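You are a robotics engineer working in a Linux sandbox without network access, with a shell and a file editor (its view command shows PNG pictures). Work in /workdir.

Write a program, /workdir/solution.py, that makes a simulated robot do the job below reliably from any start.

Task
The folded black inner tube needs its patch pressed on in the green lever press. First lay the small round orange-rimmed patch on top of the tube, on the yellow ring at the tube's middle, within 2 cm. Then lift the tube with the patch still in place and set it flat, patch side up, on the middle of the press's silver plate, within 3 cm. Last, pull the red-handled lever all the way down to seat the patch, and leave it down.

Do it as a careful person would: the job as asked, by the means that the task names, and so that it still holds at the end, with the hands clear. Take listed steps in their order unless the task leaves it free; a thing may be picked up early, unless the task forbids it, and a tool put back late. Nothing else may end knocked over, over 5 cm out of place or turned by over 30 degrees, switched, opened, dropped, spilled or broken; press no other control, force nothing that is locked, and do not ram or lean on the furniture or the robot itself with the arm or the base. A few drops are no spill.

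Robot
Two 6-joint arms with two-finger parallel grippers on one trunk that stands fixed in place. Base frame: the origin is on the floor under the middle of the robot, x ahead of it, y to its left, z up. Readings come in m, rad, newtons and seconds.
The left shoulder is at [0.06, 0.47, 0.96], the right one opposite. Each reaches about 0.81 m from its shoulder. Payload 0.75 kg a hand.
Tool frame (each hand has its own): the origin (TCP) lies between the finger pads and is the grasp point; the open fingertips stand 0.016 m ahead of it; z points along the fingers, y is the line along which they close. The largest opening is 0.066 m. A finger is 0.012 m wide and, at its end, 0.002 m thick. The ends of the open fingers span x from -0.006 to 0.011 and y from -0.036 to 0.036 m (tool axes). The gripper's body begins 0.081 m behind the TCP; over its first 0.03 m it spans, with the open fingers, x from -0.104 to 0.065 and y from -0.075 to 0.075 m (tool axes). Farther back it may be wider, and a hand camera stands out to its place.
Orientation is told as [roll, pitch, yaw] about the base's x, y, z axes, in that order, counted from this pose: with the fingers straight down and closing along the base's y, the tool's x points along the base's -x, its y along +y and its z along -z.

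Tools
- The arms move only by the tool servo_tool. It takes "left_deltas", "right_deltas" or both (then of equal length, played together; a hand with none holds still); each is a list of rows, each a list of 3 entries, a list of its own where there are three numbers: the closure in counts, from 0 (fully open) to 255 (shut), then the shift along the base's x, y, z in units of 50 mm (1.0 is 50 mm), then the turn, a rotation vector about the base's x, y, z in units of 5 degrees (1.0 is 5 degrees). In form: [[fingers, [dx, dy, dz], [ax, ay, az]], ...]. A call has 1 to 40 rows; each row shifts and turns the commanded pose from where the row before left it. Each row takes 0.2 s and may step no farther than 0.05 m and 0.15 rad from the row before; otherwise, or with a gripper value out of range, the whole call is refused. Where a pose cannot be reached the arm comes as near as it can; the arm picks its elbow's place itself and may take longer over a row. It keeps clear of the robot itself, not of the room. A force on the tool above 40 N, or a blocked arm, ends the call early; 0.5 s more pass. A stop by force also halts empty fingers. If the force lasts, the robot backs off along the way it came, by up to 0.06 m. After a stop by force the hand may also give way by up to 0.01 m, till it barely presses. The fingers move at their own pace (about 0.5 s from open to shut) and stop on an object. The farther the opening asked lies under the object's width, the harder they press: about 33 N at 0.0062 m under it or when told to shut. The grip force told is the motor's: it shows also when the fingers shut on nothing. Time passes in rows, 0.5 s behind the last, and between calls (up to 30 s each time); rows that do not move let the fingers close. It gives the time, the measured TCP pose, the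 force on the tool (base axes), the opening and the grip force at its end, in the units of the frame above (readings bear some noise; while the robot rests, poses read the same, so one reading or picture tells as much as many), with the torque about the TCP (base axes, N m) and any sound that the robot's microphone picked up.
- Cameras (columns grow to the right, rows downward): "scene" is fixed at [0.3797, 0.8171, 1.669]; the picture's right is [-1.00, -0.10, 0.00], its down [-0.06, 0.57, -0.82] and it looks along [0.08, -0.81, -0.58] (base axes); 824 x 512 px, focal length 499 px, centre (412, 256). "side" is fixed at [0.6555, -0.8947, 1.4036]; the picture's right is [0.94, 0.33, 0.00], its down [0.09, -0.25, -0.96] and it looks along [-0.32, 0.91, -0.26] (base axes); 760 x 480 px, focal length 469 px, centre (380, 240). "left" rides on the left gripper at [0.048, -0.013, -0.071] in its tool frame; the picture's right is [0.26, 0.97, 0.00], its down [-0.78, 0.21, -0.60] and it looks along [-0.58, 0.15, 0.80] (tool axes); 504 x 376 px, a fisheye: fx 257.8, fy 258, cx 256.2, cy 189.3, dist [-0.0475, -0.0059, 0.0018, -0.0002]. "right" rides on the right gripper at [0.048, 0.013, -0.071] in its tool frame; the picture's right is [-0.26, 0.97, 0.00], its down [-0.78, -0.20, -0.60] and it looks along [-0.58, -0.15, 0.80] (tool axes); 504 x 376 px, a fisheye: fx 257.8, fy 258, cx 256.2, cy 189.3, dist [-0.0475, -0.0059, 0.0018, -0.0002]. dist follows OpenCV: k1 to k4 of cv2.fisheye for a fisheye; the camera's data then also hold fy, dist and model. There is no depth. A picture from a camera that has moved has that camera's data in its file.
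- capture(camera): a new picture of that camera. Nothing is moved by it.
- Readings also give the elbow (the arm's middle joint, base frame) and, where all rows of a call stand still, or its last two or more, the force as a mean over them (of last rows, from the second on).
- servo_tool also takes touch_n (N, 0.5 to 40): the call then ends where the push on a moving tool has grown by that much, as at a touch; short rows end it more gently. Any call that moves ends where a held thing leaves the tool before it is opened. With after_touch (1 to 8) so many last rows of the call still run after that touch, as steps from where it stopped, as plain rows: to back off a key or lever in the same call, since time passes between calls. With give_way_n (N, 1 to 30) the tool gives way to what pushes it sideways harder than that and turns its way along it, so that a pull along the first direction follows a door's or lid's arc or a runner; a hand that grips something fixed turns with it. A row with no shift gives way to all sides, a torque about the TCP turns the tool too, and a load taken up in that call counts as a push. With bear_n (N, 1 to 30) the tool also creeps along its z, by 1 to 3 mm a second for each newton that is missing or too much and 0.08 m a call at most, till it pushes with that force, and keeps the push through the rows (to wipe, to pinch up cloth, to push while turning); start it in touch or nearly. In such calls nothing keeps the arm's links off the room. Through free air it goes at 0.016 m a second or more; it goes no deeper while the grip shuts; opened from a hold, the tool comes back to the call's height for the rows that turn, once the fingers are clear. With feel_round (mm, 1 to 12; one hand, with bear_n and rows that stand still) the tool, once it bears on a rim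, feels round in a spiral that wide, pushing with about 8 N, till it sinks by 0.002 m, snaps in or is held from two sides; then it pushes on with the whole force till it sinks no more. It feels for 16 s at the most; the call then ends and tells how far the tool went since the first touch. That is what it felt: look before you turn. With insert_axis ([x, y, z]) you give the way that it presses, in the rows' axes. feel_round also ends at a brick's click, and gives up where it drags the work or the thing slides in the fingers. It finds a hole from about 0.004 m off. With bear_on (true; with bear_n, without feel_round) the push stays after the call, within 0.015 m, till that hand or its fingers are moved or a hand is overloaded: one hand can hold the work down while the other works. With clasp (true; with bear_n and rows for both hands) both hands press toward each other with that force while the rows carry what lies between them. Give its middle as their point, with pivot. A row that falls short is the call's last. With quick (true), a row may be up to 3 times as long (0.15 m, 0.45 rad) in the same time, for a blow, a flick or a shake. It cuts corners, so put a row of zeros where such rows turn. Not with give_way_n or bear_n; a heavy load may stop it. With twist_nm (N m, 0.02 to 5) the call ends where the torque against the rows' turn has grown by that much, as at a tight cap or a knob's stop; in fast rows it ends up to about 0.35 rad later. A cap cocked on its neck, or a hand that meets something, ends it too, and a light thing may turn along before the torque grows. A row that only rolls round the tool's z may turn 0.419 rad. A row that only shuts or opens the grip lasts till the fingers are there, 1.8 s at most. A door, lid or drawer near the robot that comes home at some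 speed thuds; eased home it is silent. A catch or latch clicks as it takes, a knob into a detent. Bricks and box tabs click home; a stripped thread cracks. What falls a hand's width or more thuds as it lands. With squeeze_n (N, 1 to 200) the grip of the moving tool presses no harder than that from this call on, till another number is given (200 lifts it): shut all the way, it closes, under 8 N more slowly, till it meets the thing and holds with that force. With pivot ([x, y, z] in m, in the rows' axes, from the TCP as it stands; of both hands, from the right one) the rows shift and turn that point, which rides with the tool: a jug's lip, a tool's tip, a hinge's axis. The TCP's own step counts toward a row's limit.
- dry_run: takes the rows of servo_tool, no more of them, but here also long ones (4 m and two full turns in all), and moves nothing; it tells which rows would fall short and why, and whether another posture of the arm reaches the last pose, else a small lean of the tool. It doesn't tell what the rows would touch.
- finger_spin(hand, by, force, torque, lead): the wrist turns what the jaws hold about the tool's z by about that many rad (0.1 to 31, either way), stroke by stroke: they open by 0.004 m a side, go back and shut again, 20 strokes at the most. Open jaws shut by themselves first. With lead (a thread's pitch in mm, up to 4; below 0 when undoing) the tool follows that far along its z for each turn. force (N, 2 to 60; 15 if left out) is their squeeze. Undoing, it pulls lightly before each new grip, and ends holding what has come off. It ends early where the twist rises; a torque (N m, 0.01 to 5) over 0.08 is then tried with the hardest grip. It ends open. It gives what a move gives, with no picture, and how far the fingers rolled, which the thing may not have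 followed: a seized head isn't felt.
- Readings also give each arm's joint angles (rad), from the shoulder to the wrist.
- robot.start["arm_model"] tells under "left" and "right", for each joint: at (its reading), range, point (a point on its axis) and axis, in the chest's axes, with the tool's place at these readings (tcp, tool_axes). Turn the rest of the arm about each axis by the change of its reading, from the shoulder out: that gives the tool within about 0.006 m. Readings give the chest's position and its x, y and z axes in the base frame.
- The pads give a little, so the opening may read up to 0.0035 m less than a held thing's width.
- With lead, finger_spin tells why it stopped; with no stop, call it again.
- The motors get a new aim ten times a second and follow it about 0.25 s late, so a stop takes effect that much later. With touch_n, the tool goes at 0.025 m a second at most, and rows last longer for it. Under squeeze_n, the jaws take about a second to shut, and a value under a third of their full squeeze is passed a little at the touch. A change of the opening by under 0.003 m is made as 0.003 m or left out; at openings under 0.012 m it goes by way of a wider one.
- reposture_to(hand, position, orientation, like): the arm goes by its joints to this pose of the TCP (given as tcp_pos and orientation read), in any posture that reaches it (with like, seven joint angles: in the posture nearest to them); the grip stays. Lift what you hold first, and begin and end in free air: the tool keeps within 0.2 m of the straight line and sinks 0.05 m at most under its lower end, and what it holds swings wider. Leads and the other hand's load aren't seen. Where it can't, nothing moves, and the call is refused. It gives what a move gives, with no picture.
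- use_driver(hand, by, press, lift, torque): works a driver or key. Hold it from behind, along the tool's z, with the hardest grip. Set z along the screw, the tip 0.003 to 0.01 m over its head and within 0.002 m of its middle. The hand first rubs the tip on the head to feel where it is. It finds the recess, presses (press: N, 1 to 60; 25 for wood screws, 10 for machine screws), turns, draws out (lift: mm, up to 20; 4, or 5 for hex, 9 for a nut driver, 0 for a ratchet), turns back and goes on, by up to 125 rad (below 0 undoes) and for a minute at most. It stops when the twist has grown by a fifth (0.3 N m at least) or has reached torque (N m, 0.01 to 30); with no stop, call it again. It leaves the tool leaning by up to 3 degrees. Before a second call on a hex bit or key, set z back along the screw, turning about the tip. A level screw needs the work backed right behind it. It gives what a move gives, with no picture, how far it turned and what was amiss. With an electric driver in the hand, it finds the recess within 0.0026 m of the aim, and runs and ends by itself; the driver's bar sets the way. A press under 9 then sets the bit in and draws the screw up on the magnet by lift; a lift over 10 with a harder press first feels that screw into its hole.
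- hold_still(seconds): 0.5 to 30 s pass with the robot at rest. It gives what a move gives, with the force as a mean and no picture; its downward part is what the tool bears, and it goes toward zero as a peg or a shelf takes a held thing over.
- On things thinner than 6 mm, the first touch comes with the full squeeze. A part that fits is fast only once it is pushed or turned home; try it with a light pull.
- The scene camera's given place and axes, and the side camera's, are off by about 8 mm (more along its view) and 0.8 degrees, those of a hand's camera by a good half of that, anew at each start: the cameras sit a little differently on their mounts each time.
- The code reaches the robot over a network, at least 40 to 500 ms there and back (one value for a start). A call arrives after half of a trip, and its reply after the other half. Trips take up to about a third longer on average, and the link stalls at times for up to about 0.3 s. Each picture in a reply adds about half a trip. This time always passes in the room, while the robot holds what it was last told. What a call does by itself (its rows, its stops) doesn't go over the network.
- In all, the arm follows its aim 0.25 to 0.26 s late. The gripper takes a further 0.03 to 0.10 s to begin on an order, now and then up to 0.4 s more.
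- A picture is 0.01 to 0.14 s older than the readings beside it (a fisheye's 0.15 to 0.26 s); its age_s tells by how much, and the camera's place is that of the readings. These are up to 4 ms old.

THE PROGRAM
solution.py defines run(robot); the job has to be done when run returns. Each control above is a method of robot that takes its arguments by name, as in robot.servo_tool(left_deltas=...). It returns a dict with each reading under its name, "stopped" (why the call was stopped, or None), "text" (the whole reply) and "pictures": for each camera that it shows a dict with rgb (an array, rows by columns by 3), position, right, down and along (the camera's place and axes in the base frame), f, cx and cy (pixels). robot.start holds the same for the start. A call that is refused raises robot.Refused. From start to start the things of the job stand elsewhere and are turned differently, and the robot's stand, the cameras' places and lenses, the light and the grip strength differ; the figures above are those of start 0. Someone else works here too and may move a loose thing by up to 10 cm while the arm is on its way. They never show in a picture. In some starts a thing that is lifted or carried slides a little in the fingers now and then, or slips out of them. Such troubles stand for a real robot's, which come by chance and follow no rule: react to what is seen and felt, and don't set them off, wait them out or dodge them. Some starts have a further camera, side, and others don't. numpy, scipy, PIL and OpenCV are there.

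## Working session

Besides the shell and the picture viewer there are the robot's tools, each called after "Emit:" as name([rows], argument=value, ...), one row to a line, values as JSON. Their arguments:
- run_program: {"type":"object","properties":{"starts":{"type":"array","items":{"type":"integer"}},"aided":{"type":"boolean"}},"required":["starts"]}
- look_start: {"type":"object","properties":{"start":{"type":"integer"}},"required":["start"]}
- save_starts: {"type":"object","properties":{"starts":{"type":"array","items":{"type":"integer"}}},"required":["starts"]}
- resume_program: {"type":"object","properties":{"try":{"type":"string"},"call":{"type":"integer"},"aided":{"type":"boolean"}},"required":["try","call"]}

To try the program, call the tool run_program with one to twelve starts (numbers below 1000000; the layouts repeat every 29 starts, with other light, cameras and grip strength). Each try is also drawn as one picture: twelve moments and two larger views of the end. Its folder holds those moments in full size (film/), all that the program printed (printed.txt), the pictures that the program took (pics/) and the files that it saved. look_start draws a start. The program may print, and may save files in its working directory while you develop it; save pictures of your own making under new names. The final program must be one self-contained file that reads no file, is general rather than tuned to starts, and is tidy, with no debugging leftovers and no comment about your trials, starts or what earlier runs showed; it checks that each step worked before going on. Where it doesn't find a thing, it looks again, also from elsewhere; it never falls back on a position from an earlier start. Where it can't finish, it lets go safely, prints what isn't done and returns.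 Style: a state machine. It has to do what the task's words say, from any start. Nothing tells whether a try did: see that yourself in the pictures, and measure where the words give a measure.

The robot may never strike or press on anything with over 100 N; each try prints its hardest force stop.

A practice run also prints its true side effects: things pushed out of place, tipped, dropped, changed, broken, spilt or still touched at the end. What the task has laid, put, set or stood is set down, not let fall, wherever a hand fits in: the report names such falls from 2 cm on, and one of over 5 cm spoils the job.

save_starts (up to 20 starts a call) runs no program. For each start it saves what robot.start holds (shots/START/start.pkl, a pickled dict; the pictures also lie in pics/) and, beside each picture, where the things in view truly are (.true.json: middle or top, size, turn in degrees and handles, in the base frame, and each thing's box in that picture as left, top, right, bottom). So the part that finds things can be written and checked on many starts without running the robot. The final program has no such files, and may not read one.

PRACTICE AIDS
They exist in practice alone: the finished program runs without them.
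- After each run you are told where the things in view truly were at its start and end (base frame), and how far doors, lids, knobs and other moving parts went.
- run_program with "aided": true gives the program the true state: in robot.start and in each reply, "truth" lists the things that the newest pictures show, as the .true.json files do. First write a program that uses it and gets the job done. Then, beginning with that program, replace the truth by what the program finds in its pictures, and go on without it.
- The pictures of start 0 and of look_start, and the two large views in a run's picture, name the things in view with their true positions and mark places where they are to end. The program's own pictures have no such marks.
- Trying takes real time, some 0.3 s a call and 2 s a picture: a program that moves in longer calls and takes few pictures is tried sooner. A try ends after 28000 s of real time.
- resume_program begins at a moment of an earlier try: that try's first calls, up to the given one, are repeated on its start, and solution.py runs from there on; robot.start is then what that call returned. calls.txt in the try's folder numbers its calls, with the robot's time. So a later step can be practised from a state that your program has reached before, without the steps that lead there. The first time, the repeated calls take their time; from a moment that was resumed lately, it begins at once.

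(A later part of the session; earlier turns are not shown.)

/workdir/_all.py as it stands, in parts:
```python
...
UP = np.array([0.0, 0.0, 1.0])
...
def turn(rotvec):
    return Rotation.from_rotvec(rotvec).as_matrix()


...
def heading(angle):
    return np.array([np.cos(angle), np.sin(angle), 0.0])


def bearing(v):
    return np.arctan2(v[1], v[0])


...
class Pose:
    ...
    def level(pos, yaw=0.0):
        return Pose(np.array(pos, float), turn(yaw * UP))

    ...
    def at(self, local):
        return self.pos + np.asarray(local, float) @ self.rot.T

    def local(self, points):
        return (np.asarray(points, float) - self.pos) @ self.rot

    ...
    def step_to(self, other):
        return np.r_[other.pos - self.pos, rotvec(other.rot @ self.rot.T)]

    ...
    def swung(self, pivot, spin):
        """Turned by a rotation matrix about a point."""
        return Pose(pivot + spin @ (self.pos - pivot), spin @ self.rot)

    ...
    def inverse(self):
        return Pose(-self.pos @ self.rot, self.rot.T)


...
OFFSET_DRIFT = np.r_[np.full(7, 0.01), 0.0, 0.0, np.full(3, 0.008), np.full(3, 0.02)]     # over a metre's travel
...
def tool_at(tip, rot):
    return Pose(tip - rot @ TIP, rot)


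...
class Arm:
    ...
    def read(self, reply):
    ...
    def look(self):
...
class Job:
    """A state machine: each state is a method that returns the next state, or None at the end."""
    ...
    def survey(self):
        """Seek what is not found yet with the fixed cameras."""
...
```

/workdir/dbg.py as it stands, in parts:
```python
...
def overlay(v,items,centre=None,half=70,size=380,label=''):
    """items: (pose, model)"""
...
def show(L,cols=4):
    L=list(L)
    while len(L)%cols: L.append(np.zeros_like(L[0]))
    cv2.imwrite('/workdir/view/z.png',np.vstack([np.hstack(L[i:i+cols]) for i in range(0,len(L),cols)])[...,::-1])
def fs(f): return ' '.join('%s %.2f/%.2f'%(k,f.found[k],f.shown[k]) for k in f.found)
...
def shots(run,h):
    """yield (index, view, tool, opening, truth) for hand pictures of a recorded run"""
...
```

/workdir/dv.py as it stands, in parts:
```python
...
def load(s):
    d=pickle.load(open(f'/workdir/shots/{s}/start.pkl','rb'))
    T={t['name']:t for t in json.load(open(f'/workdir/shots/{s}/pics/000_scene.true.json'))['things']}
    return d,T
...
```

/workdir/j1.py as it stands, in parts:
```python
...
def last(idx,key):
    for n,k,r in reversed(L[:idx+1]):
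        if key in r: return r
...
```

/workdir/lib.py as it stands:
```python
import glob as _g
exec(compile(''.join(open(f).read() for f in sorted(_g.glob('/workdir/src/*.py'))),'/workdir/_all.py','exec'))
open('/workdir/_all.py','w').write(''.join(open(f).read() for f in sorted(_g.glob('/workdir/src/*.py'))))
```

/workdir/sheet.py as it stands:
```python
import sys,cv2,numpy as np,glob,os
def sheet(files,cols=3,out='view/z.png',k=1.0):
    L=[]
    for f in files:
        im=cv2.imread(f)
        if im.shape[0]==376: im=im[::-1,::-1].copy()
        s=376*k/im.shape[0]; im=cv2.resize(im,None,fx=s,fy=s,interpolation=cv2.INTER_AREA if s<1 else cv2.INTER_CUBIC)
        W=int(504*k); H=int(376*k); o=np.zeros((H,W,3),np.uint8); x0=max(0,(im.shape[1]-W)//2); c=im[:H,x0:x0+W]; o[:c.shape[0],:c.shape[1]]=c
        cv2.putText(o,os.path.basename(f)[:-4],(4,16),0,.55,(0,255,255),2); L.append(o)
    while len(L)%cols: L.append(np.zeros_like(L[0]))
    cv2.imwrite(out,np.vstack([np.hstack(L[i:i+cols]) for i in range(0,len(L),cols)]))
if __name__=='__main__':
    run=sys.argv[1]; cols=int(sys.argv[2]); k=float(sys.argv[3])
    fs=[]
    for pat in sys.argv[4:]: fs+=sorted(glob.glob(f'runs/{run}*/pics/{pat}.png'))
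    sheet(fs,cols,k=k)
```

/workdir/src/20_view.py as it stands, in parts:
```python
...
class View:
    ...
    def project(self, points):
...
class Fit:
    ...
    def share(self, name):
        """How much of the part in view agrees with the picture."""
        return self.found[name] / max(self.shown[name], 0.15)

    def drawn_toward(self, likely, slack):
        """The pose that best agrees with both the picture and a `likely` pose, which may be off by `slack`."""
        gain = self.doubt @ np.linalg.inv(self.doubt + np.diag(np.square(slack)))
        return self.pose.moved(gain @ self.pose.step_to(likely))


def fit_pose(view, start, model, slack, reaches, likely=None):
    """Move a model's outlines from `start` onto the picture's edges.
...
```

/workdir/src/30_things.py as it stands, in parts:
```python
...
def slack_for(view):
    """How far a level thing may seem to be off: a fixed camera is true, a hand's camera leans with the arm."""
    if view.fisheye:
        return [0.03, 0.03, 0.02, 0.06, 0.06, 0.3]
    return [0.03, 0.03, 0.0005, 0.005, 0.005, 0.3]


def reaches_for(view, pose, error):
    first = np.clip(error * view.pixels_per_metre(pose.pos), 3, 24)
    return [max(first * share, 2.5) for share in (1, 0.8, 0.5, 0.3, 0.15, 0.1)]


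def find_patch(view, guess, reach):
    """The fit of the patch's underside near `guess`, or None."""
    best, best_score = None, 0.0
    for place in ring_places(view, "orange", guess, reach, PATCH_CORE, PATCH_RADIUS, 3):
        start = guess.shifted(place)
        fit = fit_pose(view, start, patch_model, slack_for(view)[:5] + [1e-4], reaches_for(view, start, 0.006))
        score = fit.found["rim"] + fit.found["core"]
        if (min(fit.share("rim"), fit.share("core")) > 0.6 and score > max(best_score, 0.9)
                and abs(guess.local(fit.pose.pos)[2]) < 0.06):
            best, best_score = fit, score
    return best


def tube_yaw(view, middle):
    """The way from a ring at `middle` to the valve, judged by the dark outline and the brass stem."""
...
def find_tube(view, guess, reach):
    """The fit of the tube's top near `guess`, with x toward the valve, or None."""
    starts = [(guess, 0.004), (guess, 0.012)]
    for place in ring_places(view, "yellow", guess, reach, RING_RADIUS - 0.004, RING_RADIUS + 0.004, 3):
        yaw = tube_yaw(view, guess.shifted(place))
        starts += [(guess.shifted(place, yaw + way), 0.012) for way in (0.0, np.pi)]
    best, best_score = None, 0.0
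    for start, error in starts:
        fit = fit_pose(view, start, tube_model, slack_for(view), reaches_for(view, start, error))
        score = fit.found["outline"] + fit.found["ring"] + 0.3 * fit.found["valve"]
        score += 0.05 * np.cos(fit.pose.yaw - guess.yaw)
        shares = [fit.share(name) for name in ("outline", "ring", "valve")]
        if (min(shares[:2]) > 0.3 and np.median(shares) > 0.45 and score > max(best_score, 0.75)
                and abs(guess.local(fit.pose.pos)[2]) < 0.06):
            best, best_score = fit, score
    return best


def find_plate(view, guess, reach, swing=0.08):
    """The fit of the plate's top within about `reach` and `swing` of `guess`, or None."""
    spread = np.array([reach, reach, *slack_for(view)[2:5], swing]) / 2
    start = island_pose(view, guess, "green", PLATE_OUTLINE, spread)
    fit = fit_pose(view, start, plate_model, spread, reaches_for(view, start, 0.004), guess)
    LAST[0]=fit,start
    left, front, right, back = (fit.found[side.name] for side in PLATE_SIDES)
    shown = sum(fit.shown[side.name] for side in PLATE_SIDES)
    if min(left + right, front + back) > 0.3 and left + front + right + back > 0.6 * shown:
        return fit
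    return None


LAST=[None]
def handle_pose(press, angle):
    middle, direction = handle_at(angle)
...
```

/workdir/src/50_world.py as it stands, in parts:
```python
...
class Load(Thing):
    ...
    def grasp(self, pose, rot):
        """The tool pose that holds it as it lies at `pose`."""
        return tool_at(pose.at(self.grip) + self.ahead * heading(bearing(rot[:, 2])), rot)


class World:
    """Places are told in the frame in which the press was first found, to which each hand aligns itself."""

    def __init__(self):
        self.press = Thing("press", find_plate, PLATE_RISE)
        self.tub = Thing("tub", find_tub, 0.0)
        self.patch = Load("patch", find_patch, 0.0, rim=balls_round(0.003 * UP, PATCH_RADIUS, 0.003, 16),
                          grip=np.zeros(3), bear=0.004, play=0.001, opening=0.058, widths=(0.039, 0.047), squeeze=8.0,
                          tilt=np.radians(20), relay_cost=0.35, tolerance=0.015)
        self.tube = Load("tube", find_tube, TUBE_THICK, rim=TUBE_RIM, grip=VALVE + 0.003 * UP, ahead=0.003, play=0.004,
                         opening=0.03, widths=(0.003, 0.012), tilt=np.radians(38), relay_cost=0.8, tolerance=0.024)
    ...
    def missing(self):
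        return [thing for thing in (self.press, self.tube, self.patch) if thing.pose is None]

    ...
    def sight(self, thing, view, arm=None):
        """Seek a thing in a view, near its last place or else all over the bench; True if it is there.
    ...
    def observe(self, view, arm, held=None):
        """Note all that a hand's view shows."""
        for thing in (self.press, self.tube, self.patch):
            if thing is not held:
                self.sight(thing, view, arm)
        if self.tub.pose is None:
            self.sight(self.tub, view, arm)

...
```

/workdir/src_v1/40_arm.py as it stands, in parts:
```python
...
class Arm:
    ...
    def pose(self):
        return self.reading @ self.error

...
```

```bash
cd /workdir && cat runs/011_start0/calls.txt | head -30 | cut -c1-200; ls runs/011_start0/pics | head -20; for s in 5 10 13; do cat runs/011_start$s/printed.txt; done
```

```text
1 0.2 s capture
2 4.3 s servo_tool
3 4.5 s capture
4 9.1 s servo_tool
5 9.3 s capture
6 14.9 s servo_tool
7 16.1 s servo_tool
8 16.4 s capture
9 17.6 s servo_tool
10 18.9 s servo_tool
11 20.0 s servo_tool
12 22.6 s servo_tool
13 22.8 s capture
14 26.9 s servo_tool
15 28.0 s servo_tool
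16 28.2 s capture
17 30.1 s servo_tool
18 30.2 s capture
19 31.9 s servo_tool
20 32.1 s capture
21 33.7 s servo_tool
22 33.9 s capture
23 35.6 s servo_tool
24 35.8 s capture
25 37.2 s servo_tool
26 37.4 s capture
27 37.9 s capture
28 39.5 s servo_tool
29 41.4 s servo_tool
30 42.7 s servo_tool
000_left.json
000_left.png
000_right.json
000_right.png
000_scene.json
000_scene.png
000_side.json
000_side.png
001_scene.json
001_scene.png
003_left.json
003_left.png
006_left.json
006_left.png
010_left.json
010_left.png
016_left.json
016_left.png
020_left.json
020_left.png
0.003 0.003 no pick
29 tip [-1.4, -0.8, 1.2] tilt 50 off-axis 52 0/90/0 1/87/34 1/87/41 [5.9, 5.9]
52 tip [2.8, 0.3, 2.7] tilt 50 off-axis 40 0/86/0 10/70/10 10/70/18 [6.1, 6.1]
75 tip [7.4, -0.0, 2.2] tilt 50 off-axis 59 1/69/0 2/68/30 3/68/35 [4.2, 4.2]
110 tip [4.5, -2.2, 3.7] tilt 49 off-axis 59 1/69/0 2/69/34 2/69/38 [5.8, 5.8]
133 tip [-2.7, -0.8, 6.1] tilt 50 off-axis 60 1/69/0 1/68/38 0/69/42 [5.9, 5.9]
164 tip [10.4, 0.5, 1.8] tilt 50 off-axis 60 1/69/0 1/68/0 1/67/0 [3.0, 3.0]
17 tip [1.3, 0.8, 1.3] tilt 55 off-axis 53 0/90/0 6/88/20 7/86/29 [5.4, 5.7]
42 tip [-6.0, 0.5, 1.4] tilt 55 off-axis 60 0/86/0 0/86/36 1/85/52 [6.0, 6.0]
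67 tip [2.6, -1.2, 1.1] tilt 55 off-axis 60 0/85/0 3/85/29 3/85/45 [4.2, 4.2]
92 tip [4.3, 0.3, 1.2] tilt 55 off-axis 60 0/86/0 1/85/33 2/84/42 [3.9, 3.9]
115 tip [3.8, -1.4, 8.3] tilt 55 off-axis 60 0/84/0 7/84/20 6/84/34 [5.7, 5.7]
139 tip [-0.9, -0.6, 8.9] tilt 55 off-axis 61 0/85/0 1/84/35 3/84/43 [6.0, 6.0]
162 tip [7.9, -1.2, 1.2] tilt 55 off-axis 62 0/84/0 0/84/0 0/84/0 [3.0, 3.0]
0.003 0.003 no pick
25 tip [-3.4, -0.4, 1.1] tilt 50 off-axis 41 0/89/0 0/89/38 1/88/44 [6.2, 6.2]
48 tip [-0.5, 0.2, 2.7] tilt 50 off-axis 43 0/88/0 9/73/15 9/73/21 [6.0, 6.0]
71 tip [7.6, -0.2, 1.0] tilt 50 off-axis 44 0/72/0 0/71/37 1/69/39 [4.1, 4.1]
94 tip [2.8, -0.4, 5.3] tilt 50 off-axis 47 0/69/0 15/58/-2 14/58/4 [5.7, 5.7]
117 tip [-3.3, -0.9, 3.3] tilt 50 off-axis 60 0/58/0 0/58/37 0/58/42 [5.7, 5.7]
142 tip [9.7, -0.8, 0.7] tilt 50 off-axis 60 0/58/0 0/58/0 0/57/0 [3.0, 3.0]
```

```bash
cd /workdir && ls runs/011_start0/pics/*.png | head -12; python3 - <<'E'
import pickle,numpy as np
for s in (0,5,13):
    L=pickle.load(open(f'/workdir/runs/011_start{s}/log.pkl','rb'))
    print(s)
    for i,(n,k,r) in enumerate(L[:18]):
        for t in r.get('truth') or []:
            if t['name']=='folded inner tube': print(i,n,t['centre'],t['yaw'])
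E
python3 sheet.py 011_start0 3 1 '003_left' '006_left' '010_left' '016_left' '020_left'
```

```text
runs/011_start0/pics/000_left.png
runs/011_start0/pics/000_right.png
runs/011_start0/pics/000_scene.png
runs/011_start0/pics/000_side.png
runs/011_start0/pics/001_scene.png
runs/011_start0/pics/003_left.png
runs/011_start0/pics/006_left.png
runs/011_start0/pics/010_left.png
runs/011_start0/pics/016_left.png
runs/011_start0/pics/020_left.png
runs/011_start0/pics/022_left.png
runs/011_start0/pics/024_left.png
0
0 start [0.548, 0.008, 0.897] 90.0
1 capture [0.548, 0.008, 0.897] 90.0
2 servo_tool [0.548, 0.008, 0.897] 90.0
3 capture [0.548, 0.008, 0.897] 90.0
4 servo_tool [0.548, 0.008, 0.897] 90.0
5 capture [0.548, 0.008, 0.897] 90.0
6 servo_tool [0.567, -0.062, 0.898] 90.0
7 servo_tool [0.57, -0.075, 0.897] 90.0
8 capture [0.57, -0.075, 0.897] 90.0
9 servo_tool [0.57, -0.075, 0.897] 90.0
10 servo_tool [0.57, -0.075, 0.897] 90.0
11 servo_tool [0.57, -0.075, 0.897] 90.0
12 servo_tool [0.57, -0.075, 0.897] 90.0
13 capture [0.57, -0.075, 0.897] 90.0
14 servo_tool [0.57, -0.075, 0.897] 90.0
15 servo_tool [0.57, -0.075, 0.897] 90.0
16 capture [0.57, -0.075, 0.897] 90.0
17 servo_tool [0.57, -0.075, 0.897] 90.0
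5
0 start [0.563, -0.001, 0.897] 90.0
1 capture [0.563, -0.001, 0.897] 90.0
2 servo_tool [0.563, -0.001, 0.897] 90.0
3 capture [0.563, -0.001, 0.897] 90.0
4 servo_tool [0.563, -0.001, 0.897] 90.0
5 capture [0.563, -0.001, 0.897] 90.0
6 servo_tool [0.563, -0.001, 0.897] 90.0
7 servo_tool [0.563, -0.001, 0.897] 90.0
8 capture [0.563, -0.001, 0.897] 90.0
9 servo_tool [0.563, -0.001, 0.897] 90.0
10 capture [0.563, -0.001, 0.897] 90.0
11 servo_tool [0.563, -0.001, 0.897] 90.0
12 capture [0.563, -0.001, 0.897] 90.0
13 servo_tool [0.563, -0.001, 0.897] 90.0
14 capture [0.563, -0.001, 0.897] 90.0
15 servo_tool [0.563, -0.001, 0.897] 90.0
16 servo_tool [0.563, -0.001, 0.897] 90.0
17 servo_tool [0.563, -0.001, 0.897] 90.0
13
0 start [0.486, 0.061, 0.897] 90.0
1 capture [0.486, 0.061, 0.897] 90.0
2 servo_tool [0.486, 0.061, 0.897] 90.0
3 capture [0.486, 0.061, 0.897] 90.0
4 servo_tool [0.486, 0.061, 0.897] 90.0
5 capture [0.486, 0.061, 0.897] 90.0
6 servo_tool [0.536, 0.047, 0.897] 89.0
7 servo_tool [0.536, 0.047, 0.897] 89.0
8 capture [0.536, 0.047, 0.897] 89.0
9 servo_tool [0.536, 0.047, 0.897] 89.0
10 servo_tool [0.536, 0.047, 0.897] 89.0
11 servo_tool [0.536, 0.047, 0.897] 89.0
12 servo_tool [0.536, 0.047, 0.897] 89.0
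13 capture [0.536, 0.047, 0.897] 89.0
14 servo_tool [0.536, 0.047, 0.897] 89.0
15 servo_tool [0.536, 0.047, 0.897] 89.0
16 capture [0.536, 0.047, 0.897] 89.0
17 servo_tool [0.536, 0.047, 0.897] 89.0
```

View /workdir/view/z.png

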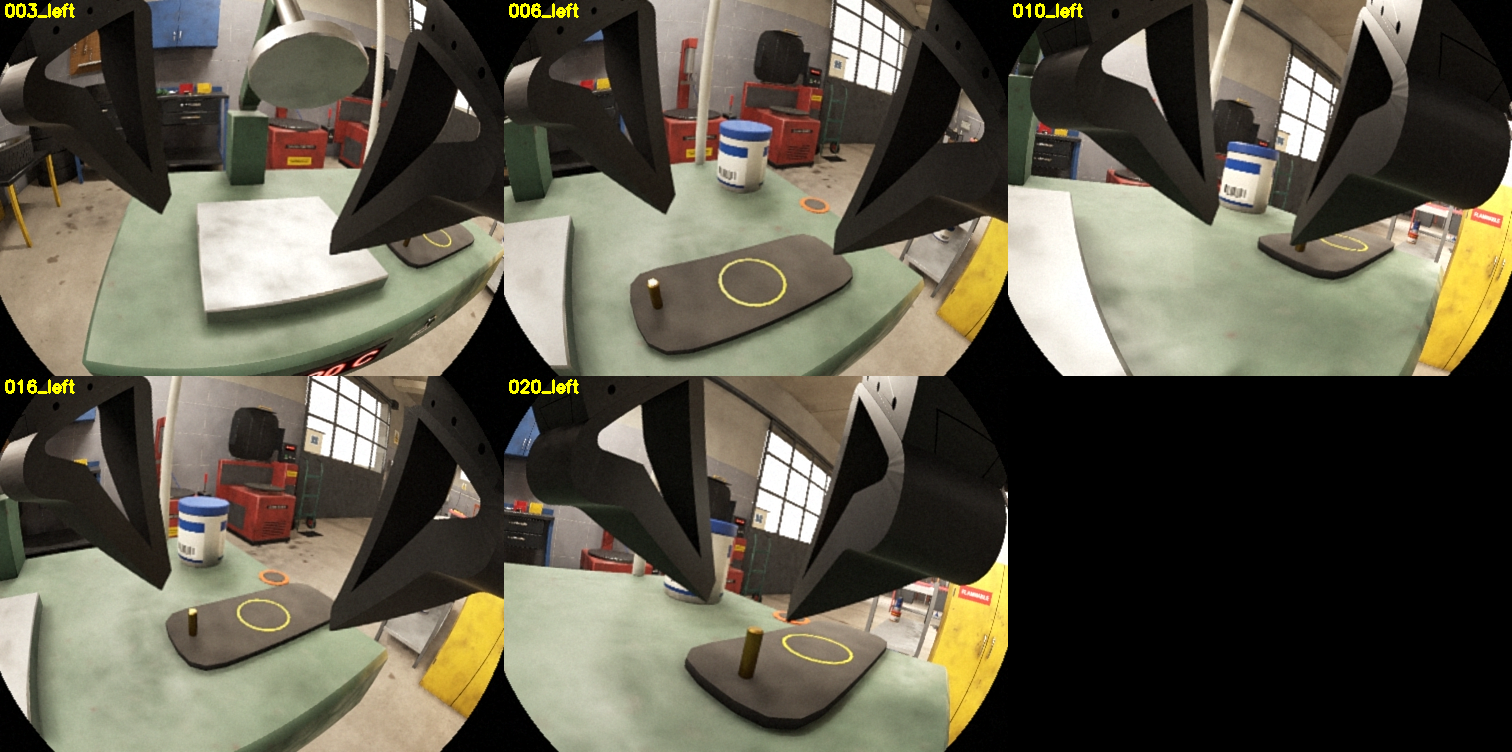

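```bash
cd /workdir && ls runs/011_start5/pics/*.png | head -14; cat dbg.py t_close.py
```

```text
runs/011_start5/pics/000_left.png
runs/011_start5/pics/000_right.png
runs/011_start5/pics/000_scene.png
runs/011_start5/pics/000_side.png
runs/011_start5/pics/001_scene.png
runs/011_start5/pics/003_left.png
runs/011_start5/pics/006_left.png
runs/011_start5/pics/010_left.png
runs/011_start5/pics/012_left.png
runs/011_start5/pics/014_left.png
runs/011_start5/pics/017_left.png
runs/011_start5/pics/023_left.png
runs/011_start5/pics/027_left.png
runs/011_start5/pics/029_left.png
from lib import *
def overlay(v,items,centre=None,half=70,size=380,label=''):
    """items: (pose, model)"""
    c=v.project(items[0][0].pos) if centre is None else centre
    k=size/(2*half); M=np.array([[k,0,-(c[0]-half)*k],[0,k,-(c[1]-half)*k]])
    im=cv2.warpAffine(np.asarray(v.picture['rgb']),M,(size,size),flags=cv2.INTER_CUBIC)
    for pose,model in items:
        if pose is None: continue
        for e in model(pose.local(v.camera.pos)):
            uv,n,off,vis,f=trace(v,pose,e,3.4)
            for p,nn,o,vv,ff in zip(uv,n,off,vis,f):
                q=(p-c+half)*k
                cv2.circle(im,(int(q[0]),int(q[1])),1,(0,255,0) if ff and abs(o)<1.2 else (255,0,255) if vv else (0,0,255),-1)
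    if v.fisheye: im=im[::-1,::-1].copy()
    cv2.putText(im,label,(3,14),0,.5,(0,255,255),1); return im
def show(L,cols=4):
    L=list(L)
    while len(L)%cols: L.append(np.zeros_like(L[0]))
    cv2.imwrite('/workdir/view/z.png',np.vstack([np.hstack(L[i:i+cols]) for i in range(0,len(L),cols)])[...,::-1])
def fs(f): return ' '.join('%s %.2f/%.2f'%(k,f.found[k],f.shown[k]) for k in f.found)
import pickle
R0=np.diag([-1.,1.,-1.])
def toolpose(r,h): return Pose(np.array(r[h+'_tcp_pos']),Rotation.from_euler('xyz',r[h+'_orientation']).as_matrix()@R0)
def mount_of(pic,tool,w):
    v=View(pic); seen=fingertip_offset(v,tool,w)
    return None if seen is None else v.camera.inverse()@tool@seen.inverse()@v.camera
def handview(pic,tool,w,mount):
    v=View(pic,mount)
    for hull in finger_hulls(w): v.hide(tool.at(hull))
    return v
def resid(v,pose,model,reach=4):
    out={}
    for e in model(pose.local(v.camera.pos)):
        uv,n,off,vis,f=trace(v,pose,e,reach); out.setdefault(e.name,[]).extend(off[f])
    return {k:np.array(a) for k,a in out.items()}
def shots(run,h):
    """yield (index, view, tool, opening, truth) for hand pictures of a recorded run"""
    import glob
    L=pickle.load(open(glob.glob(f'/workdir/runs/{run}*')[0]+'/log.pkl','rb')); last=L[0][2]; items=[]; mounts=[]
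    for i,(n,k,r) in enumerate(L):
        if h+'_tcp_pos' in r: last=r
        if h in r.get('pictures',{}): items.append((i,r,toolpose(last,h),last[h+'_gripper_width']))
    mount=None
    for i,r,tool,w in items:
        if w>.045: mount=mount_of(r['pictures'][h],tool,w)
        if mount: break
    for i,r,tool,w in items[1:]:
        yield i,handview(r['pictures'][h],tool,w,mount),tool,w,{t['name']:t for t in r.get('truth',[])}
def rect(v,p,res=.0003,hx=.12,hy=.06):
    X,Y=np.meshgrid(np.arange(-hx,hx,res),np.arange(hy,-hy,-res)); uv=v.project(p.at(np.stack([X,Y,0*X],-1))).astype(np.float32)
    o=cv2.remap(np.asarray(v.picture['rgb']),uv[...,0],uv[...,1],cv2.INTER_CUBIC); return (255*(o/255.)**.7).astype(np.uint8)
from nv import *
run=sys.argv[1]; ims=[]
for n in notes(run,'tube'):
    v=n['view']; g=n['guess']
    if not v.fisheye or g is None or np.linalg.norm(v.camera.pos-g.at(VALVE))>.115: continue
    if n['ok'] and len(sys.argv)<3: continue
    fit=fit_pose(v,g,tube_model,slack_for(v),reaches_for(v,g,.012))
    print(n['idx'],n['ok'],fs(fit),np.round(g.step_to(fit.pose)*1e3))
    ims.append(overlay(v,[(fit.pose,tube_model)],v.project(g.at([.07,0,0])),130,480,str(n['idx'])))
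show([(255*(i/255.)**.6).astype(np.uint8) for i in ims[:8]],4)
```

```bash
cd /workdir && python3 sheet.py 011_start5 4 1 '010_left' '014_left' '018_left' '022_left' '012_left' '016_left' '020_left'
```

```text
(no output)
```

View /workdir/view/z.png

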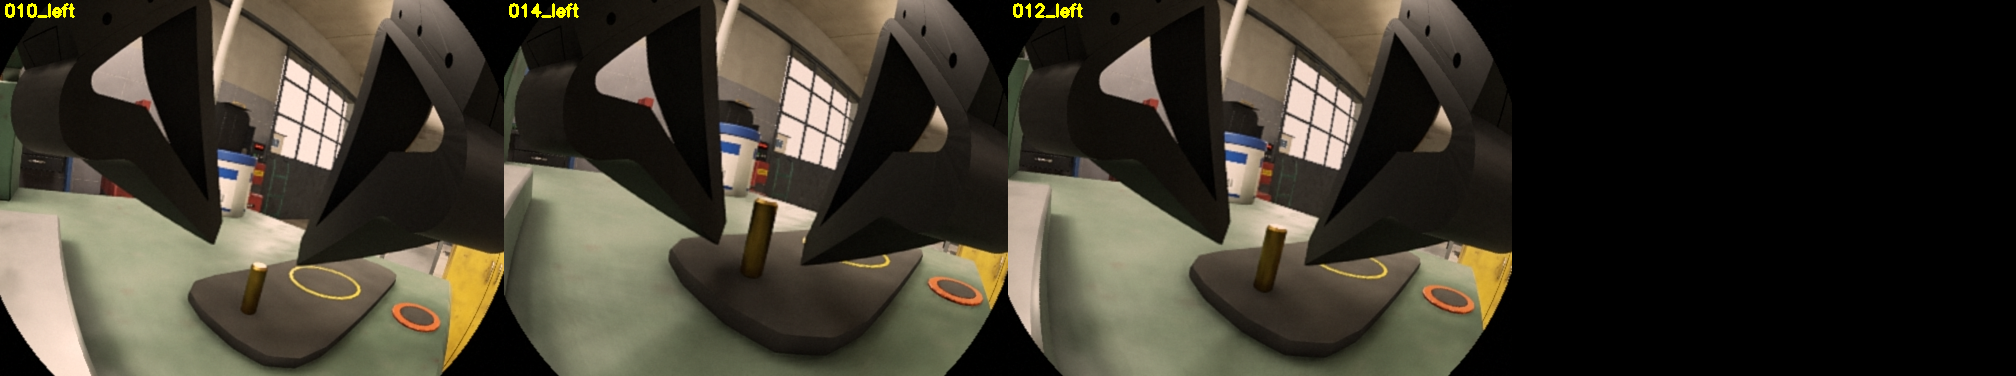

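```bash
cd /workdir && cat > t_c2.py <<'E'
from dbg import *
import sys
run=sys.argv[1]; g=None; ims=[]
for i,v,tool,w,T in shots(run,'left'):
    t=T.get('folded inner tube')
    if t is None: continue
    if g is None or w>.06: g=Pose.level([*t['centre'][:2],t['foot_top_z'][0]+.01],np.radians(t['yaw']))
    if w<.02: continue
    f=find_tube(v,g,.14)
    if f is None:
        fit=fit_pose(v,g,tube_model,slack_for(v),reaches_for(v,g,.012))
        print(i,'FAIL w %.0f'%(w*1e3),fs(fit),np.round(g.step_to(fit.pose)*1e3))
        ims.append(overlay(v,[(fit.pose,tube_model)],v.project(g.at([.05,0,0])),150,480,str(i)))
    else:
        g=f.pose
        if len(sys.argv)>2: print(i,fs(f))
if ims: show([(255*(i/255.)**.6).astype(np.uint8) for i in ims[:8]],4)
E
for s in 0 10 13 5; do echo $s; python3 t_c2.py 011_start$s; done
```

```text
0
10
13
5
14 FAIL w 30 outline 0.44/0.60 ring 0.00/0.00 valve 0.96/1.00 [-0.  0. -0.  6. -9.  5.]
99 FAIL w 30 outline 0.08/0.57 ring 0.00/0.00 valve 0.00/0.00 [  -2.    4.    7.   15.  -30. -145.]
101 FAIL w 30 outline 0.04/0.24 ring 0.00/0.00 valve 0.67/1.00 [  14.  -45.   -4.   33.   26. -260.]
103 FAIL w 30 outline 0.10/0.54 ring 0.00/0.00 valve 0.00/0.00 [   5.   -2.    0.   17.   -9. -172.]
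105 FAIL w 30 outline 0.08/0.40 ring 0.00/0.00 valve 0.29/1.00 [ -6.  -4.  -3. -11.  -2.  21.]
107 FAIL w 30 outline 0.15/0.46 ring 0.00/0.00 valve 0.29/1.00 [ -10.   -7.    1.  -12.   -8. -100.]
109 FAIL w 30 outline 0.03/0.15 ring 0.00/0.00 valve 0.00/0.00 [ 0. -1.  4. -4. -0.  0.]
110 FAIL w 30 outline 0.07/0.49 ring 0.00/0.00 valve 0.04/0.33 [ -6.   2.  -7.  -9.  -6. -14.]
157 FAIL w 30 outline 0.07/0.61 ring 0.00/0.12 valve 0.25/1.00 [ -4.  -8.  -0.  19. -13.  20.]
159 FAIL w 30 outline 0.14/0.46 ring 0.00/0.00 valve 0.17/1.00 [-16.   7.   9.   7.   8.  56.]
161 FAIL w 30 outline 0.14/0.50 ring 0.00/0.00 valve 0.00/0.00 [ -3.   0.  -3.   2.   3. -54.]
163 FAIL w 30 outline 0.10/0.43 ring 0.00/0.00 valve 0.00/0.12 [ 0.  1. -7. -7.  5. 98.]
164 FAIL w 30 outline 0.06/0.39 ring 0.00/0.00 valve 0.00/0.08 [-0.  1. -7.  3.  2. 77.]
```

View /workdir/view/z.png

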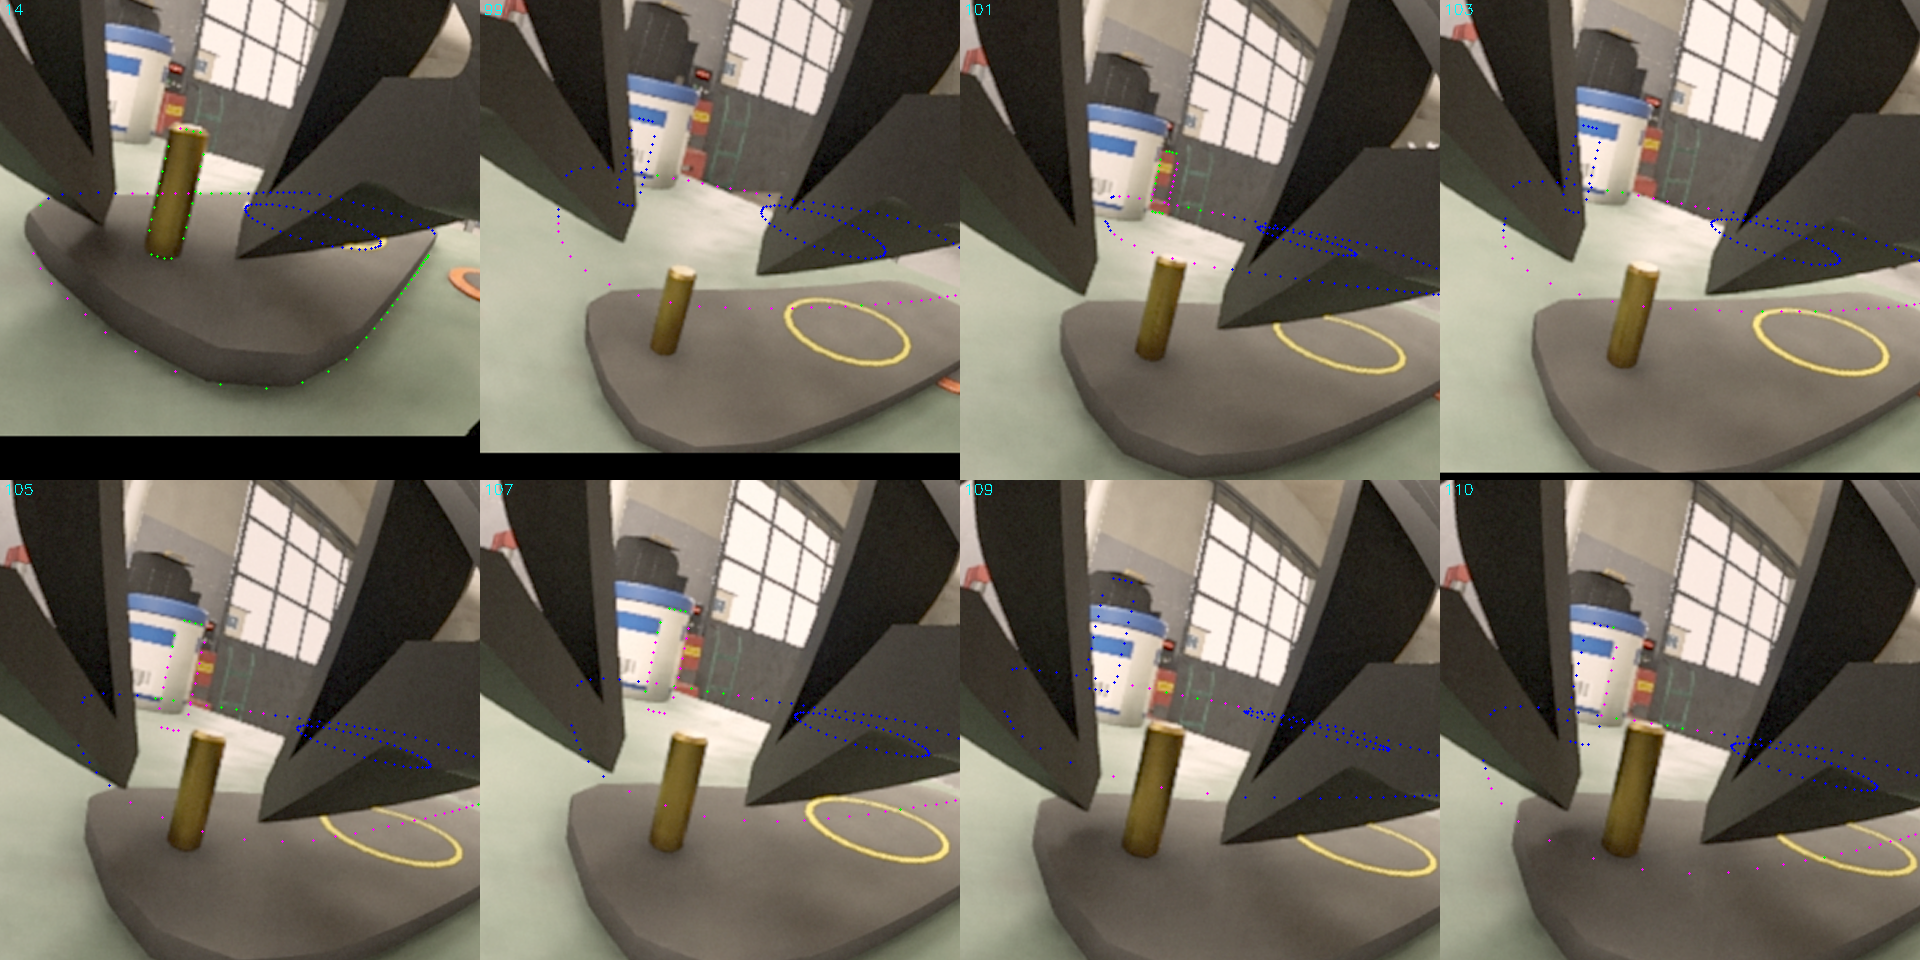

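```bash
cd /workdir && python3 - <<'E'
import re
p='src/30_things.py'; s=open(p).read()
s=s.replace("    LAST[0]=fit,start\n","").replace("LAST=[None]\n","")
old=s[s.index("        shares = [fit.share(name) for name in (\"outline\", \"ring\", \"valve\")]"):s.index("            best, best_score = fit, score\n    return best\n\n\ndef find_plate")]
new='''        agrees = np.median([fit.share(name) for name in fit.found]) > 0.45
        clashes = any(fit.found[name] < 0.3 * fit.shown[name] - 0.03 for name in ("outline", "ring"))
        if agrees and not clashes and score > max(best_score, 0.55) and abs(guess.local(fit.pose.pos)[2]) < 0.06:
'''
s=s.replace(old,new); open(p,'w').write(s)
E
cat > replay.py <<'E'
from dbg import *
import glob
class Fake:
    def __init__(s,L): s.start=L[0][2]; s.cur=None
    def capture(s,camera): return s.cur
def replay(run):
    """yields (i, job, arm, view, truth) for each hand picture; the caller does the sighting"""
    L=pickle.load(open(glob.glob(f'/workdir/runs/{run}*')[0]+'/log.pkl','rb')); rb=Fake(L); job=Job(rb); T={}
    for i,(n,k,r) in enumerate(L):
        for t in r.get('truth') or []: T[t['name']]=t
        rb.cur=r
        if n=='servo_tool':
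            for a in job.arms:
                if a.side+'_deltas' in k:
                    p=a.pose; a.read(r); a.doubt+=np.diag(OFFSET_DRIFT**2)*np.linalg.norm(p.step_to(a.pose)*np.repeat([1,.2],3))
        if n=='capture':
            c=k['camera']
            if c in('scene','side'):
                if job.world.missing(): job.cameras=[c]; job.survey()
            else:
                a=job.arms[c=='right']; yield i,job,a,a.look(),T
E
cat > t_held.py <<'E'
from replay import *
import sys,time
ims=[]
for run in sys.argv[1:]:
  hold=None
  for i,job,arm,v,T in replay(run):
    w=job.world; t=T['folded inner tube']
    if arm.opening>.02:
        hold=None
        if arm.opening>.05: w.observe(v,arm)
        elif not w.sight(w.tube,v,arm): print(run,i,'MISS')
        continue
    if hold is None: hold=last.inverse()@w.tube.pose if False else None
    if hold is None: hold=HOLD if False else None
E
echo
```

```text
(no output)
```

```bash
cd /workdir && python3 - <<'E'
p='src/50_world.py'; s=open(p).read()
s=s.replace('''        return tool_at(pose.at(self.grip) + self.ahead * heading(bearing(rot[:, 2])), rot)
''','''        return tool_at(pose.at(self.grip) + self.ahead * heading(bearing(rot[:, 2])), rot)

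    def seen_in_hand(self, view, tool, expected):
        """Its pose in a hand's view, or None. It may have sagged about the line of the grip and swung round."""
        pivot, axis = expected.at(self.grip), tool.rot[:, 1]
        axis = np.copysign(1, np.cross(UP, expected.pos - pivot) @ axis) * axis
        for sag, swing in product((0.0, 0.17, 0.35), (0.0, -0.25, 0.25)):
            guess = expected.swung(pivot, turn(sag * axis) @ turn(swing * UP))
            fit = self.find(view, guess, 0.03)
            if fit is not None and np.linalg.norm(fit.pose.at(self.grip) - pivot) < 0.02:
                return fit.drawn_toward(guess, [0.003] * 3 + [0.04] * 3)
        return None
''')
open(p,'w').write(s)
E
cat > t_held.py <<'E'
from replay import *
import sys,time
ims=[]
for run in sys.argv[1:]:
  hold=None
  for i,job,arm,v,T in replay(run):
    w=job.world; t=T['folded inner tube']
    if arm.opening>.02:
        if arm.opening>.05: w.observe(v,arm)
        elif not w.sight(w.tube,v,arm): print(run,i,'MISS')
        hold=arm.pose.inverse()@w.tube.pose
        continue
    exp=arm.pose@hold; t0=time.time()
    seen=w.tube.seen_in_hand(v,arm.pose,exp)
    if seen is None: print(run,i,'w %.1f'%(arm.opening*1e3),'true tilt',t['tilt'],'yaw',t['yaw'],'NOT SEEN','%.1fs'%(time.time()-t0)); ims.append(overlay(v,[(exp,tube_model)],v.project(exp.at([.05,0,0])),150,380,str(i)+' no')); continue
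    print(run,i,'w %.1f'%(arm.opening*1e3),'true tilt',t['tilt'],'yaw',t['yaw'],'seen tilt %.1f yaw %.1f'%(np.degrees(seen.tilt),np.degrees(seen.yaw)),'exp tilt %.1f'%np.degrees(exp.tilt),'gripshift',np.round((seen.at(w.tube.grip)-exp.at(w.tube.grip))*1e3),'%.1fs'%(time.time()-t0))
    if t['tilt']>4: ims.append(overlay(v,[(seen,tube_model)],v.project(exp.at([.05,0,0])),150,380,str(i)))
show([(255*(i/255.)**.6).astype(np.uint8) for i in ims[:20]],5)
E
python3 t_held.py 011_start0 011_start5 011_start10 011_start13
```

```text
011_start0 31 w 6.7 true tilt 1 yaw 89.0 seen tilt 1.0 yaw 91.2 exp tilt 0.6 gripshift [ 5. -3.  0.] 0.2s
011_start0 33 w 6.7 true tilt 1 yaw 89.0 seen tilt 0.6 yaw 91.3 exp tilt 0.9 gripshift [ 5. -3.  0.] 0.2s
011_start0 56 w 6.7 true tilt 0 yaw 89.0 seen tilt 0.3 yaw 90.7 exp tilt 0.3 gripshift [ 4. -4. -0.] 0.2s
011_start0 58 w 5.9 true tilt 20 yaw 67.0 NOT SEEN 0.7s
011_start0 81 w 3.7 true tilt 1 yaw 63.0 seen tilt 1.6 yaw 63.9 exp tilt 0.2 gripshift [ 4. -2. -0.] 0.1s
011_start0 83 w 3.3 true tilt 2 yaw 63.0 seen tilt 2.7 yaw 63.6 exp tilt 0.8 gripshift [ 4. -2. -1.] 0.1s
011_start0 104 w 5.6 true tilt 7 yaw 62.0 seen tilt 6.3 yaw 62.8 exp tilt 0.2 gripshift [ 4. -1. -2.] 0.2s
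011_start0 106 w 5.6 true tilt 7 yaw 62.0 seen tilt 6.4 yaw 62.9 exp tilt 0.6 gripshift [ 4. -1. -2.] 0.2s
011_start0 127 w 5.9 true tilt 0 yaw 62.0 seen tilt 1.0 yaw 61.4 exp tilt 0.5 gripshift [ 4. -2. -1.] 0.1s
011_start0 129 w 5.9 true tilt 1 yaw 62.0 seen tilt 1.2 yaw 61.8 exp tilt 0.7 gripshift [ 4. -2. -1.] 0.1s
011_start0 150 w 3.3 true tilt 1 yaw 62.0 seen tilt 1.0 yaw 62.4 exp tilt 0.7 gripshift [ 3. -3. -1.] 0.1s
011_start0 152 w 3.3 true tilt 1 yaw 62.0 seen tilt 1.5 yaw 62.4 exp tilt 0.7 gripshift [ 3. -3. -1.] 0.1s
011_start5 33 w 5.9 true tilt 1 yaw 87.0 seen tilt 1.1 yaw 88.4 exp tilt 0.3 gripshift [ 2. -2. -2.] 0.1s
011_start5 35 w 5.9 true tilt 1 yaw 87.0 seen tilt 1.4 yaw 88.3 exp tilt 0.6 gripshift [ 3. -2. -1.] 0.2s
011_start5 56 w 6.1 true tilt 10 yaw 70.0 seen tilt 8.6 yaw 76.8 exp tilt 0.3 gripshift [-1. -4. -1.] 0.2s
011_start5 58 w 6.1 true tilt 10 yaw 70.0 seen tilt 8.3 yaw 77.2 exp tilt 0.6 gripshift [-1. -3. -1.] 0.1s
011_start5 79 w 4.2 true tilt 2 yaw 68.0 seen tilt 3.5 yaw 68.8 exp tilt 0.6 gripshift [ 2. -1. -1.] 0.1s
011_start5 81 w 4.2 true tilt 3 yaw 68.0 seen tilt 4.0 yaw 68.8 exp tilt 1.1 gripshift [ 2. -1. -1.] 0.1s
011_start5 114 w 5.8 true tilt 2 yaw 69.0 seen tilt 2.1 yaw 69.2 exp tilt 0.2 gripshift [ 1. -3. -1.] 0.2s
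011_start5 116 w 5.8 true tilt 2 yaw 69.0 seen tilt 2.6 yaw 69.0 exp tilt 0.7 gripshift [ 1. -2. -1.] 0.2s
011_start5 137 w 5.9 true tilt 1 yaw 68.0 seen tilt 1.4 yaw 68.5 exp tilt 0.1 gripshift [ 2. -2. -2.] 0.1s
011_start5 139 w 5.9 true tilt 0 yaw 69.0 seen tilt 1.8 yaw 69.0 exp tilt 0.6 gripshift [ 2. -2. -2.] 0.1s
011_start5 166 w 3.0 true tilt 1 yaw 68.0 seen tilt 1.0 yaw 68.9 exp tilt 0.4 gripshift [ 1. -0. -1.] 0.1s
011_start5 168 w 3.0 true tilt 1 yaw 67.0 seen tilt 1.3 yaw 68.2 exp tilt 0.5 gripshift [ 1. -0. -1.] 0.1s
011_start10 21 w 5.4 true tilt 6 yaw 88.0 seen tilt 5.7 yaw 89.1 exp tilt 0.3 gripshift [ 3. -0. -1.] 0.2s
011_start10 23 w 5.7 true tilt 7 yaw 86.0 seen tilt 7.6 yaw 88.6 exp tilt 1.1 gripshift [ 3.  0. -1.] 0.1s
011_start10 46 w 6.0 true tilt 0 yaw 86.0 seen tilt 0.4 yaw 83.7 exp tilt 0.1 gripshift [ 3.  1. -0.] 0.1s
011_start10 48 w 6.0 true tilt 1 yaw 85.0 seen tilt 1.1 yaw 83.2 exp tilt 1.4 gripshift [4. 1. 0.] 0.1s
011_start10 71 w 4.2 true tilt 3 yaw 85.0 seen tilt 2.5 yaw 83.9 exp tilt 0.5 gripshift [ 2.  0. -0.] 0.3s
011_start10 73 w 4.2 true tilt 3 yaw 85.0 seen tilt 3.8 yaw 86.2 exp tilt 1.5 gripshift [-0.  2. -1.] 0.3s
011_start10 96 w 3.9 true tilt 1 yaw 85.0 seen tilt 0.7 yaw 83.9 exp tilt 0.3 gripshift [ 3.  1. -1.] 0.1s
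011_start10 98 w 3.9 true tilt 2 yaw 84.0 seen tilt 2.5 yaw 82.7 exp tilt 1.3 gripshift [ 3.  1. -1.] 0.2s
011_start10 119 w 5.7 true tilt 7 yaw 84.0 seen tilt 6.1 yaw 83.4 exp tilt 0.5 gripshift [ 3. -1. -3.] 0.2s
011_start10 121 w 5.7 true tilt 6 yaw 84.0 seen tilt 5.8 yaw 83.4 exp tilt 1.5 gripshift [ 3. -1. -3.] 0.1s
011_start10 143 w 6.0 true tilt 1 yaw 84.0 seen tilt 1.3 yaw 83.7 exp tilt 0.3 gripshift [ 3. -1. -1.] 0.1s
011_start10 145 w 6.0 true tilt 3 yaw 84.0 seen tilt 2.6 yaw 82.2 exp tilt 1.4 gripshift [ 4. -1. -2.] 0.2s
011_start10 164 w 3.0 true tilt 0 yaw 84.0 seen tilt 8.7 yaw 100.2 exp tilt 0.2 gripshift [-1. 10. 11.] 0.9s
011_start10 166 w 3.0 true tilt 0 yaw 84.0 seen tilt 8.7 yaw 92.6 exp tilt 0.3 gripshift [ 2.  1. 10.] 0.9s
011_start13 29 w 6.2 true tilt 0 yaw 89.0 seen tilt 0.5 yaw 88.1 exp tilt 0.4 gripshift [ 3. -3. -0.] 0.1s
011_start13 31 w 6.2 true tilt 1 yaw 88.0 seen tilt 0.6 yaw 87.6 exp tilt 0.5 gripshift [ 3. -2. -0.] 0.1s
011_start13 52 w 6.0 true tilt 9 yaw 73.0 seen tilt 8.3 yaw 78.5 exp tilt 0.2 gripshift [-1. -2. -1.] 0.1s
011_start13 54 w 6.0 true tilt 9 yaw 73.0 seen tilt 8.0 yaw 78.1 exp tilt 0.5 gripshift [-0. -2. -1.] 0.1s
011_start13 75 w 4.1 true tilt 0 yaw 71.0 seen tilt 0.4 yaw 70.7 exp tilt 0.2 gripshift [ 2. -3. -1.] 0.2s
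011_start13 77 w 4.1 true tilt 1 yaw 69.0 seen tilt 1.8 yaw 69.5 exp tilt 0.2 gripshift [ 2. -3. -1.] 0.2s
011_start13 98 w 5.7 true tilt 15 yaw 58.0 seen tilt 14.8 yaw 61.0 exp tilt 0.6 gripshift [ 1. -2. -1.] 0.4s
011_start13 100 w 5.7 true tilt 14 yaw 58.0 seen tilt 13.8 yaw 61.1 exp tilt 0.4 gripshift [ 1. -2. -1.] 0.4s
011_start13 121 w 5.7 true tilt 0 yaw 58.0 seen tilt 0.9 yaw 55.9 exp tilt 0.2 gripshift [ 2. -2. -1.] 0.1s
011_start13 123 w 5.7 true tilt 0 yaw 58.0 seen tilt 1.3 yaw 55.8 exp tilt 0.6 gripshift [ 2. -2. -2.] 0.1s
011_start13 144 w 3.0 true tilt 0 yaw 58.0 seen tilt 0.8 yaw 56.6 exp tilt 0.1 gripshift [ 2. -2. -1.] 0.1s
011_start13 146 w 3.0 true tilt 0 yaw 57.0 seen tilt 0.8 yaw 56.1 exp tilt 0.0 gripshift [ 1. -2. -1.] 0.1s
```

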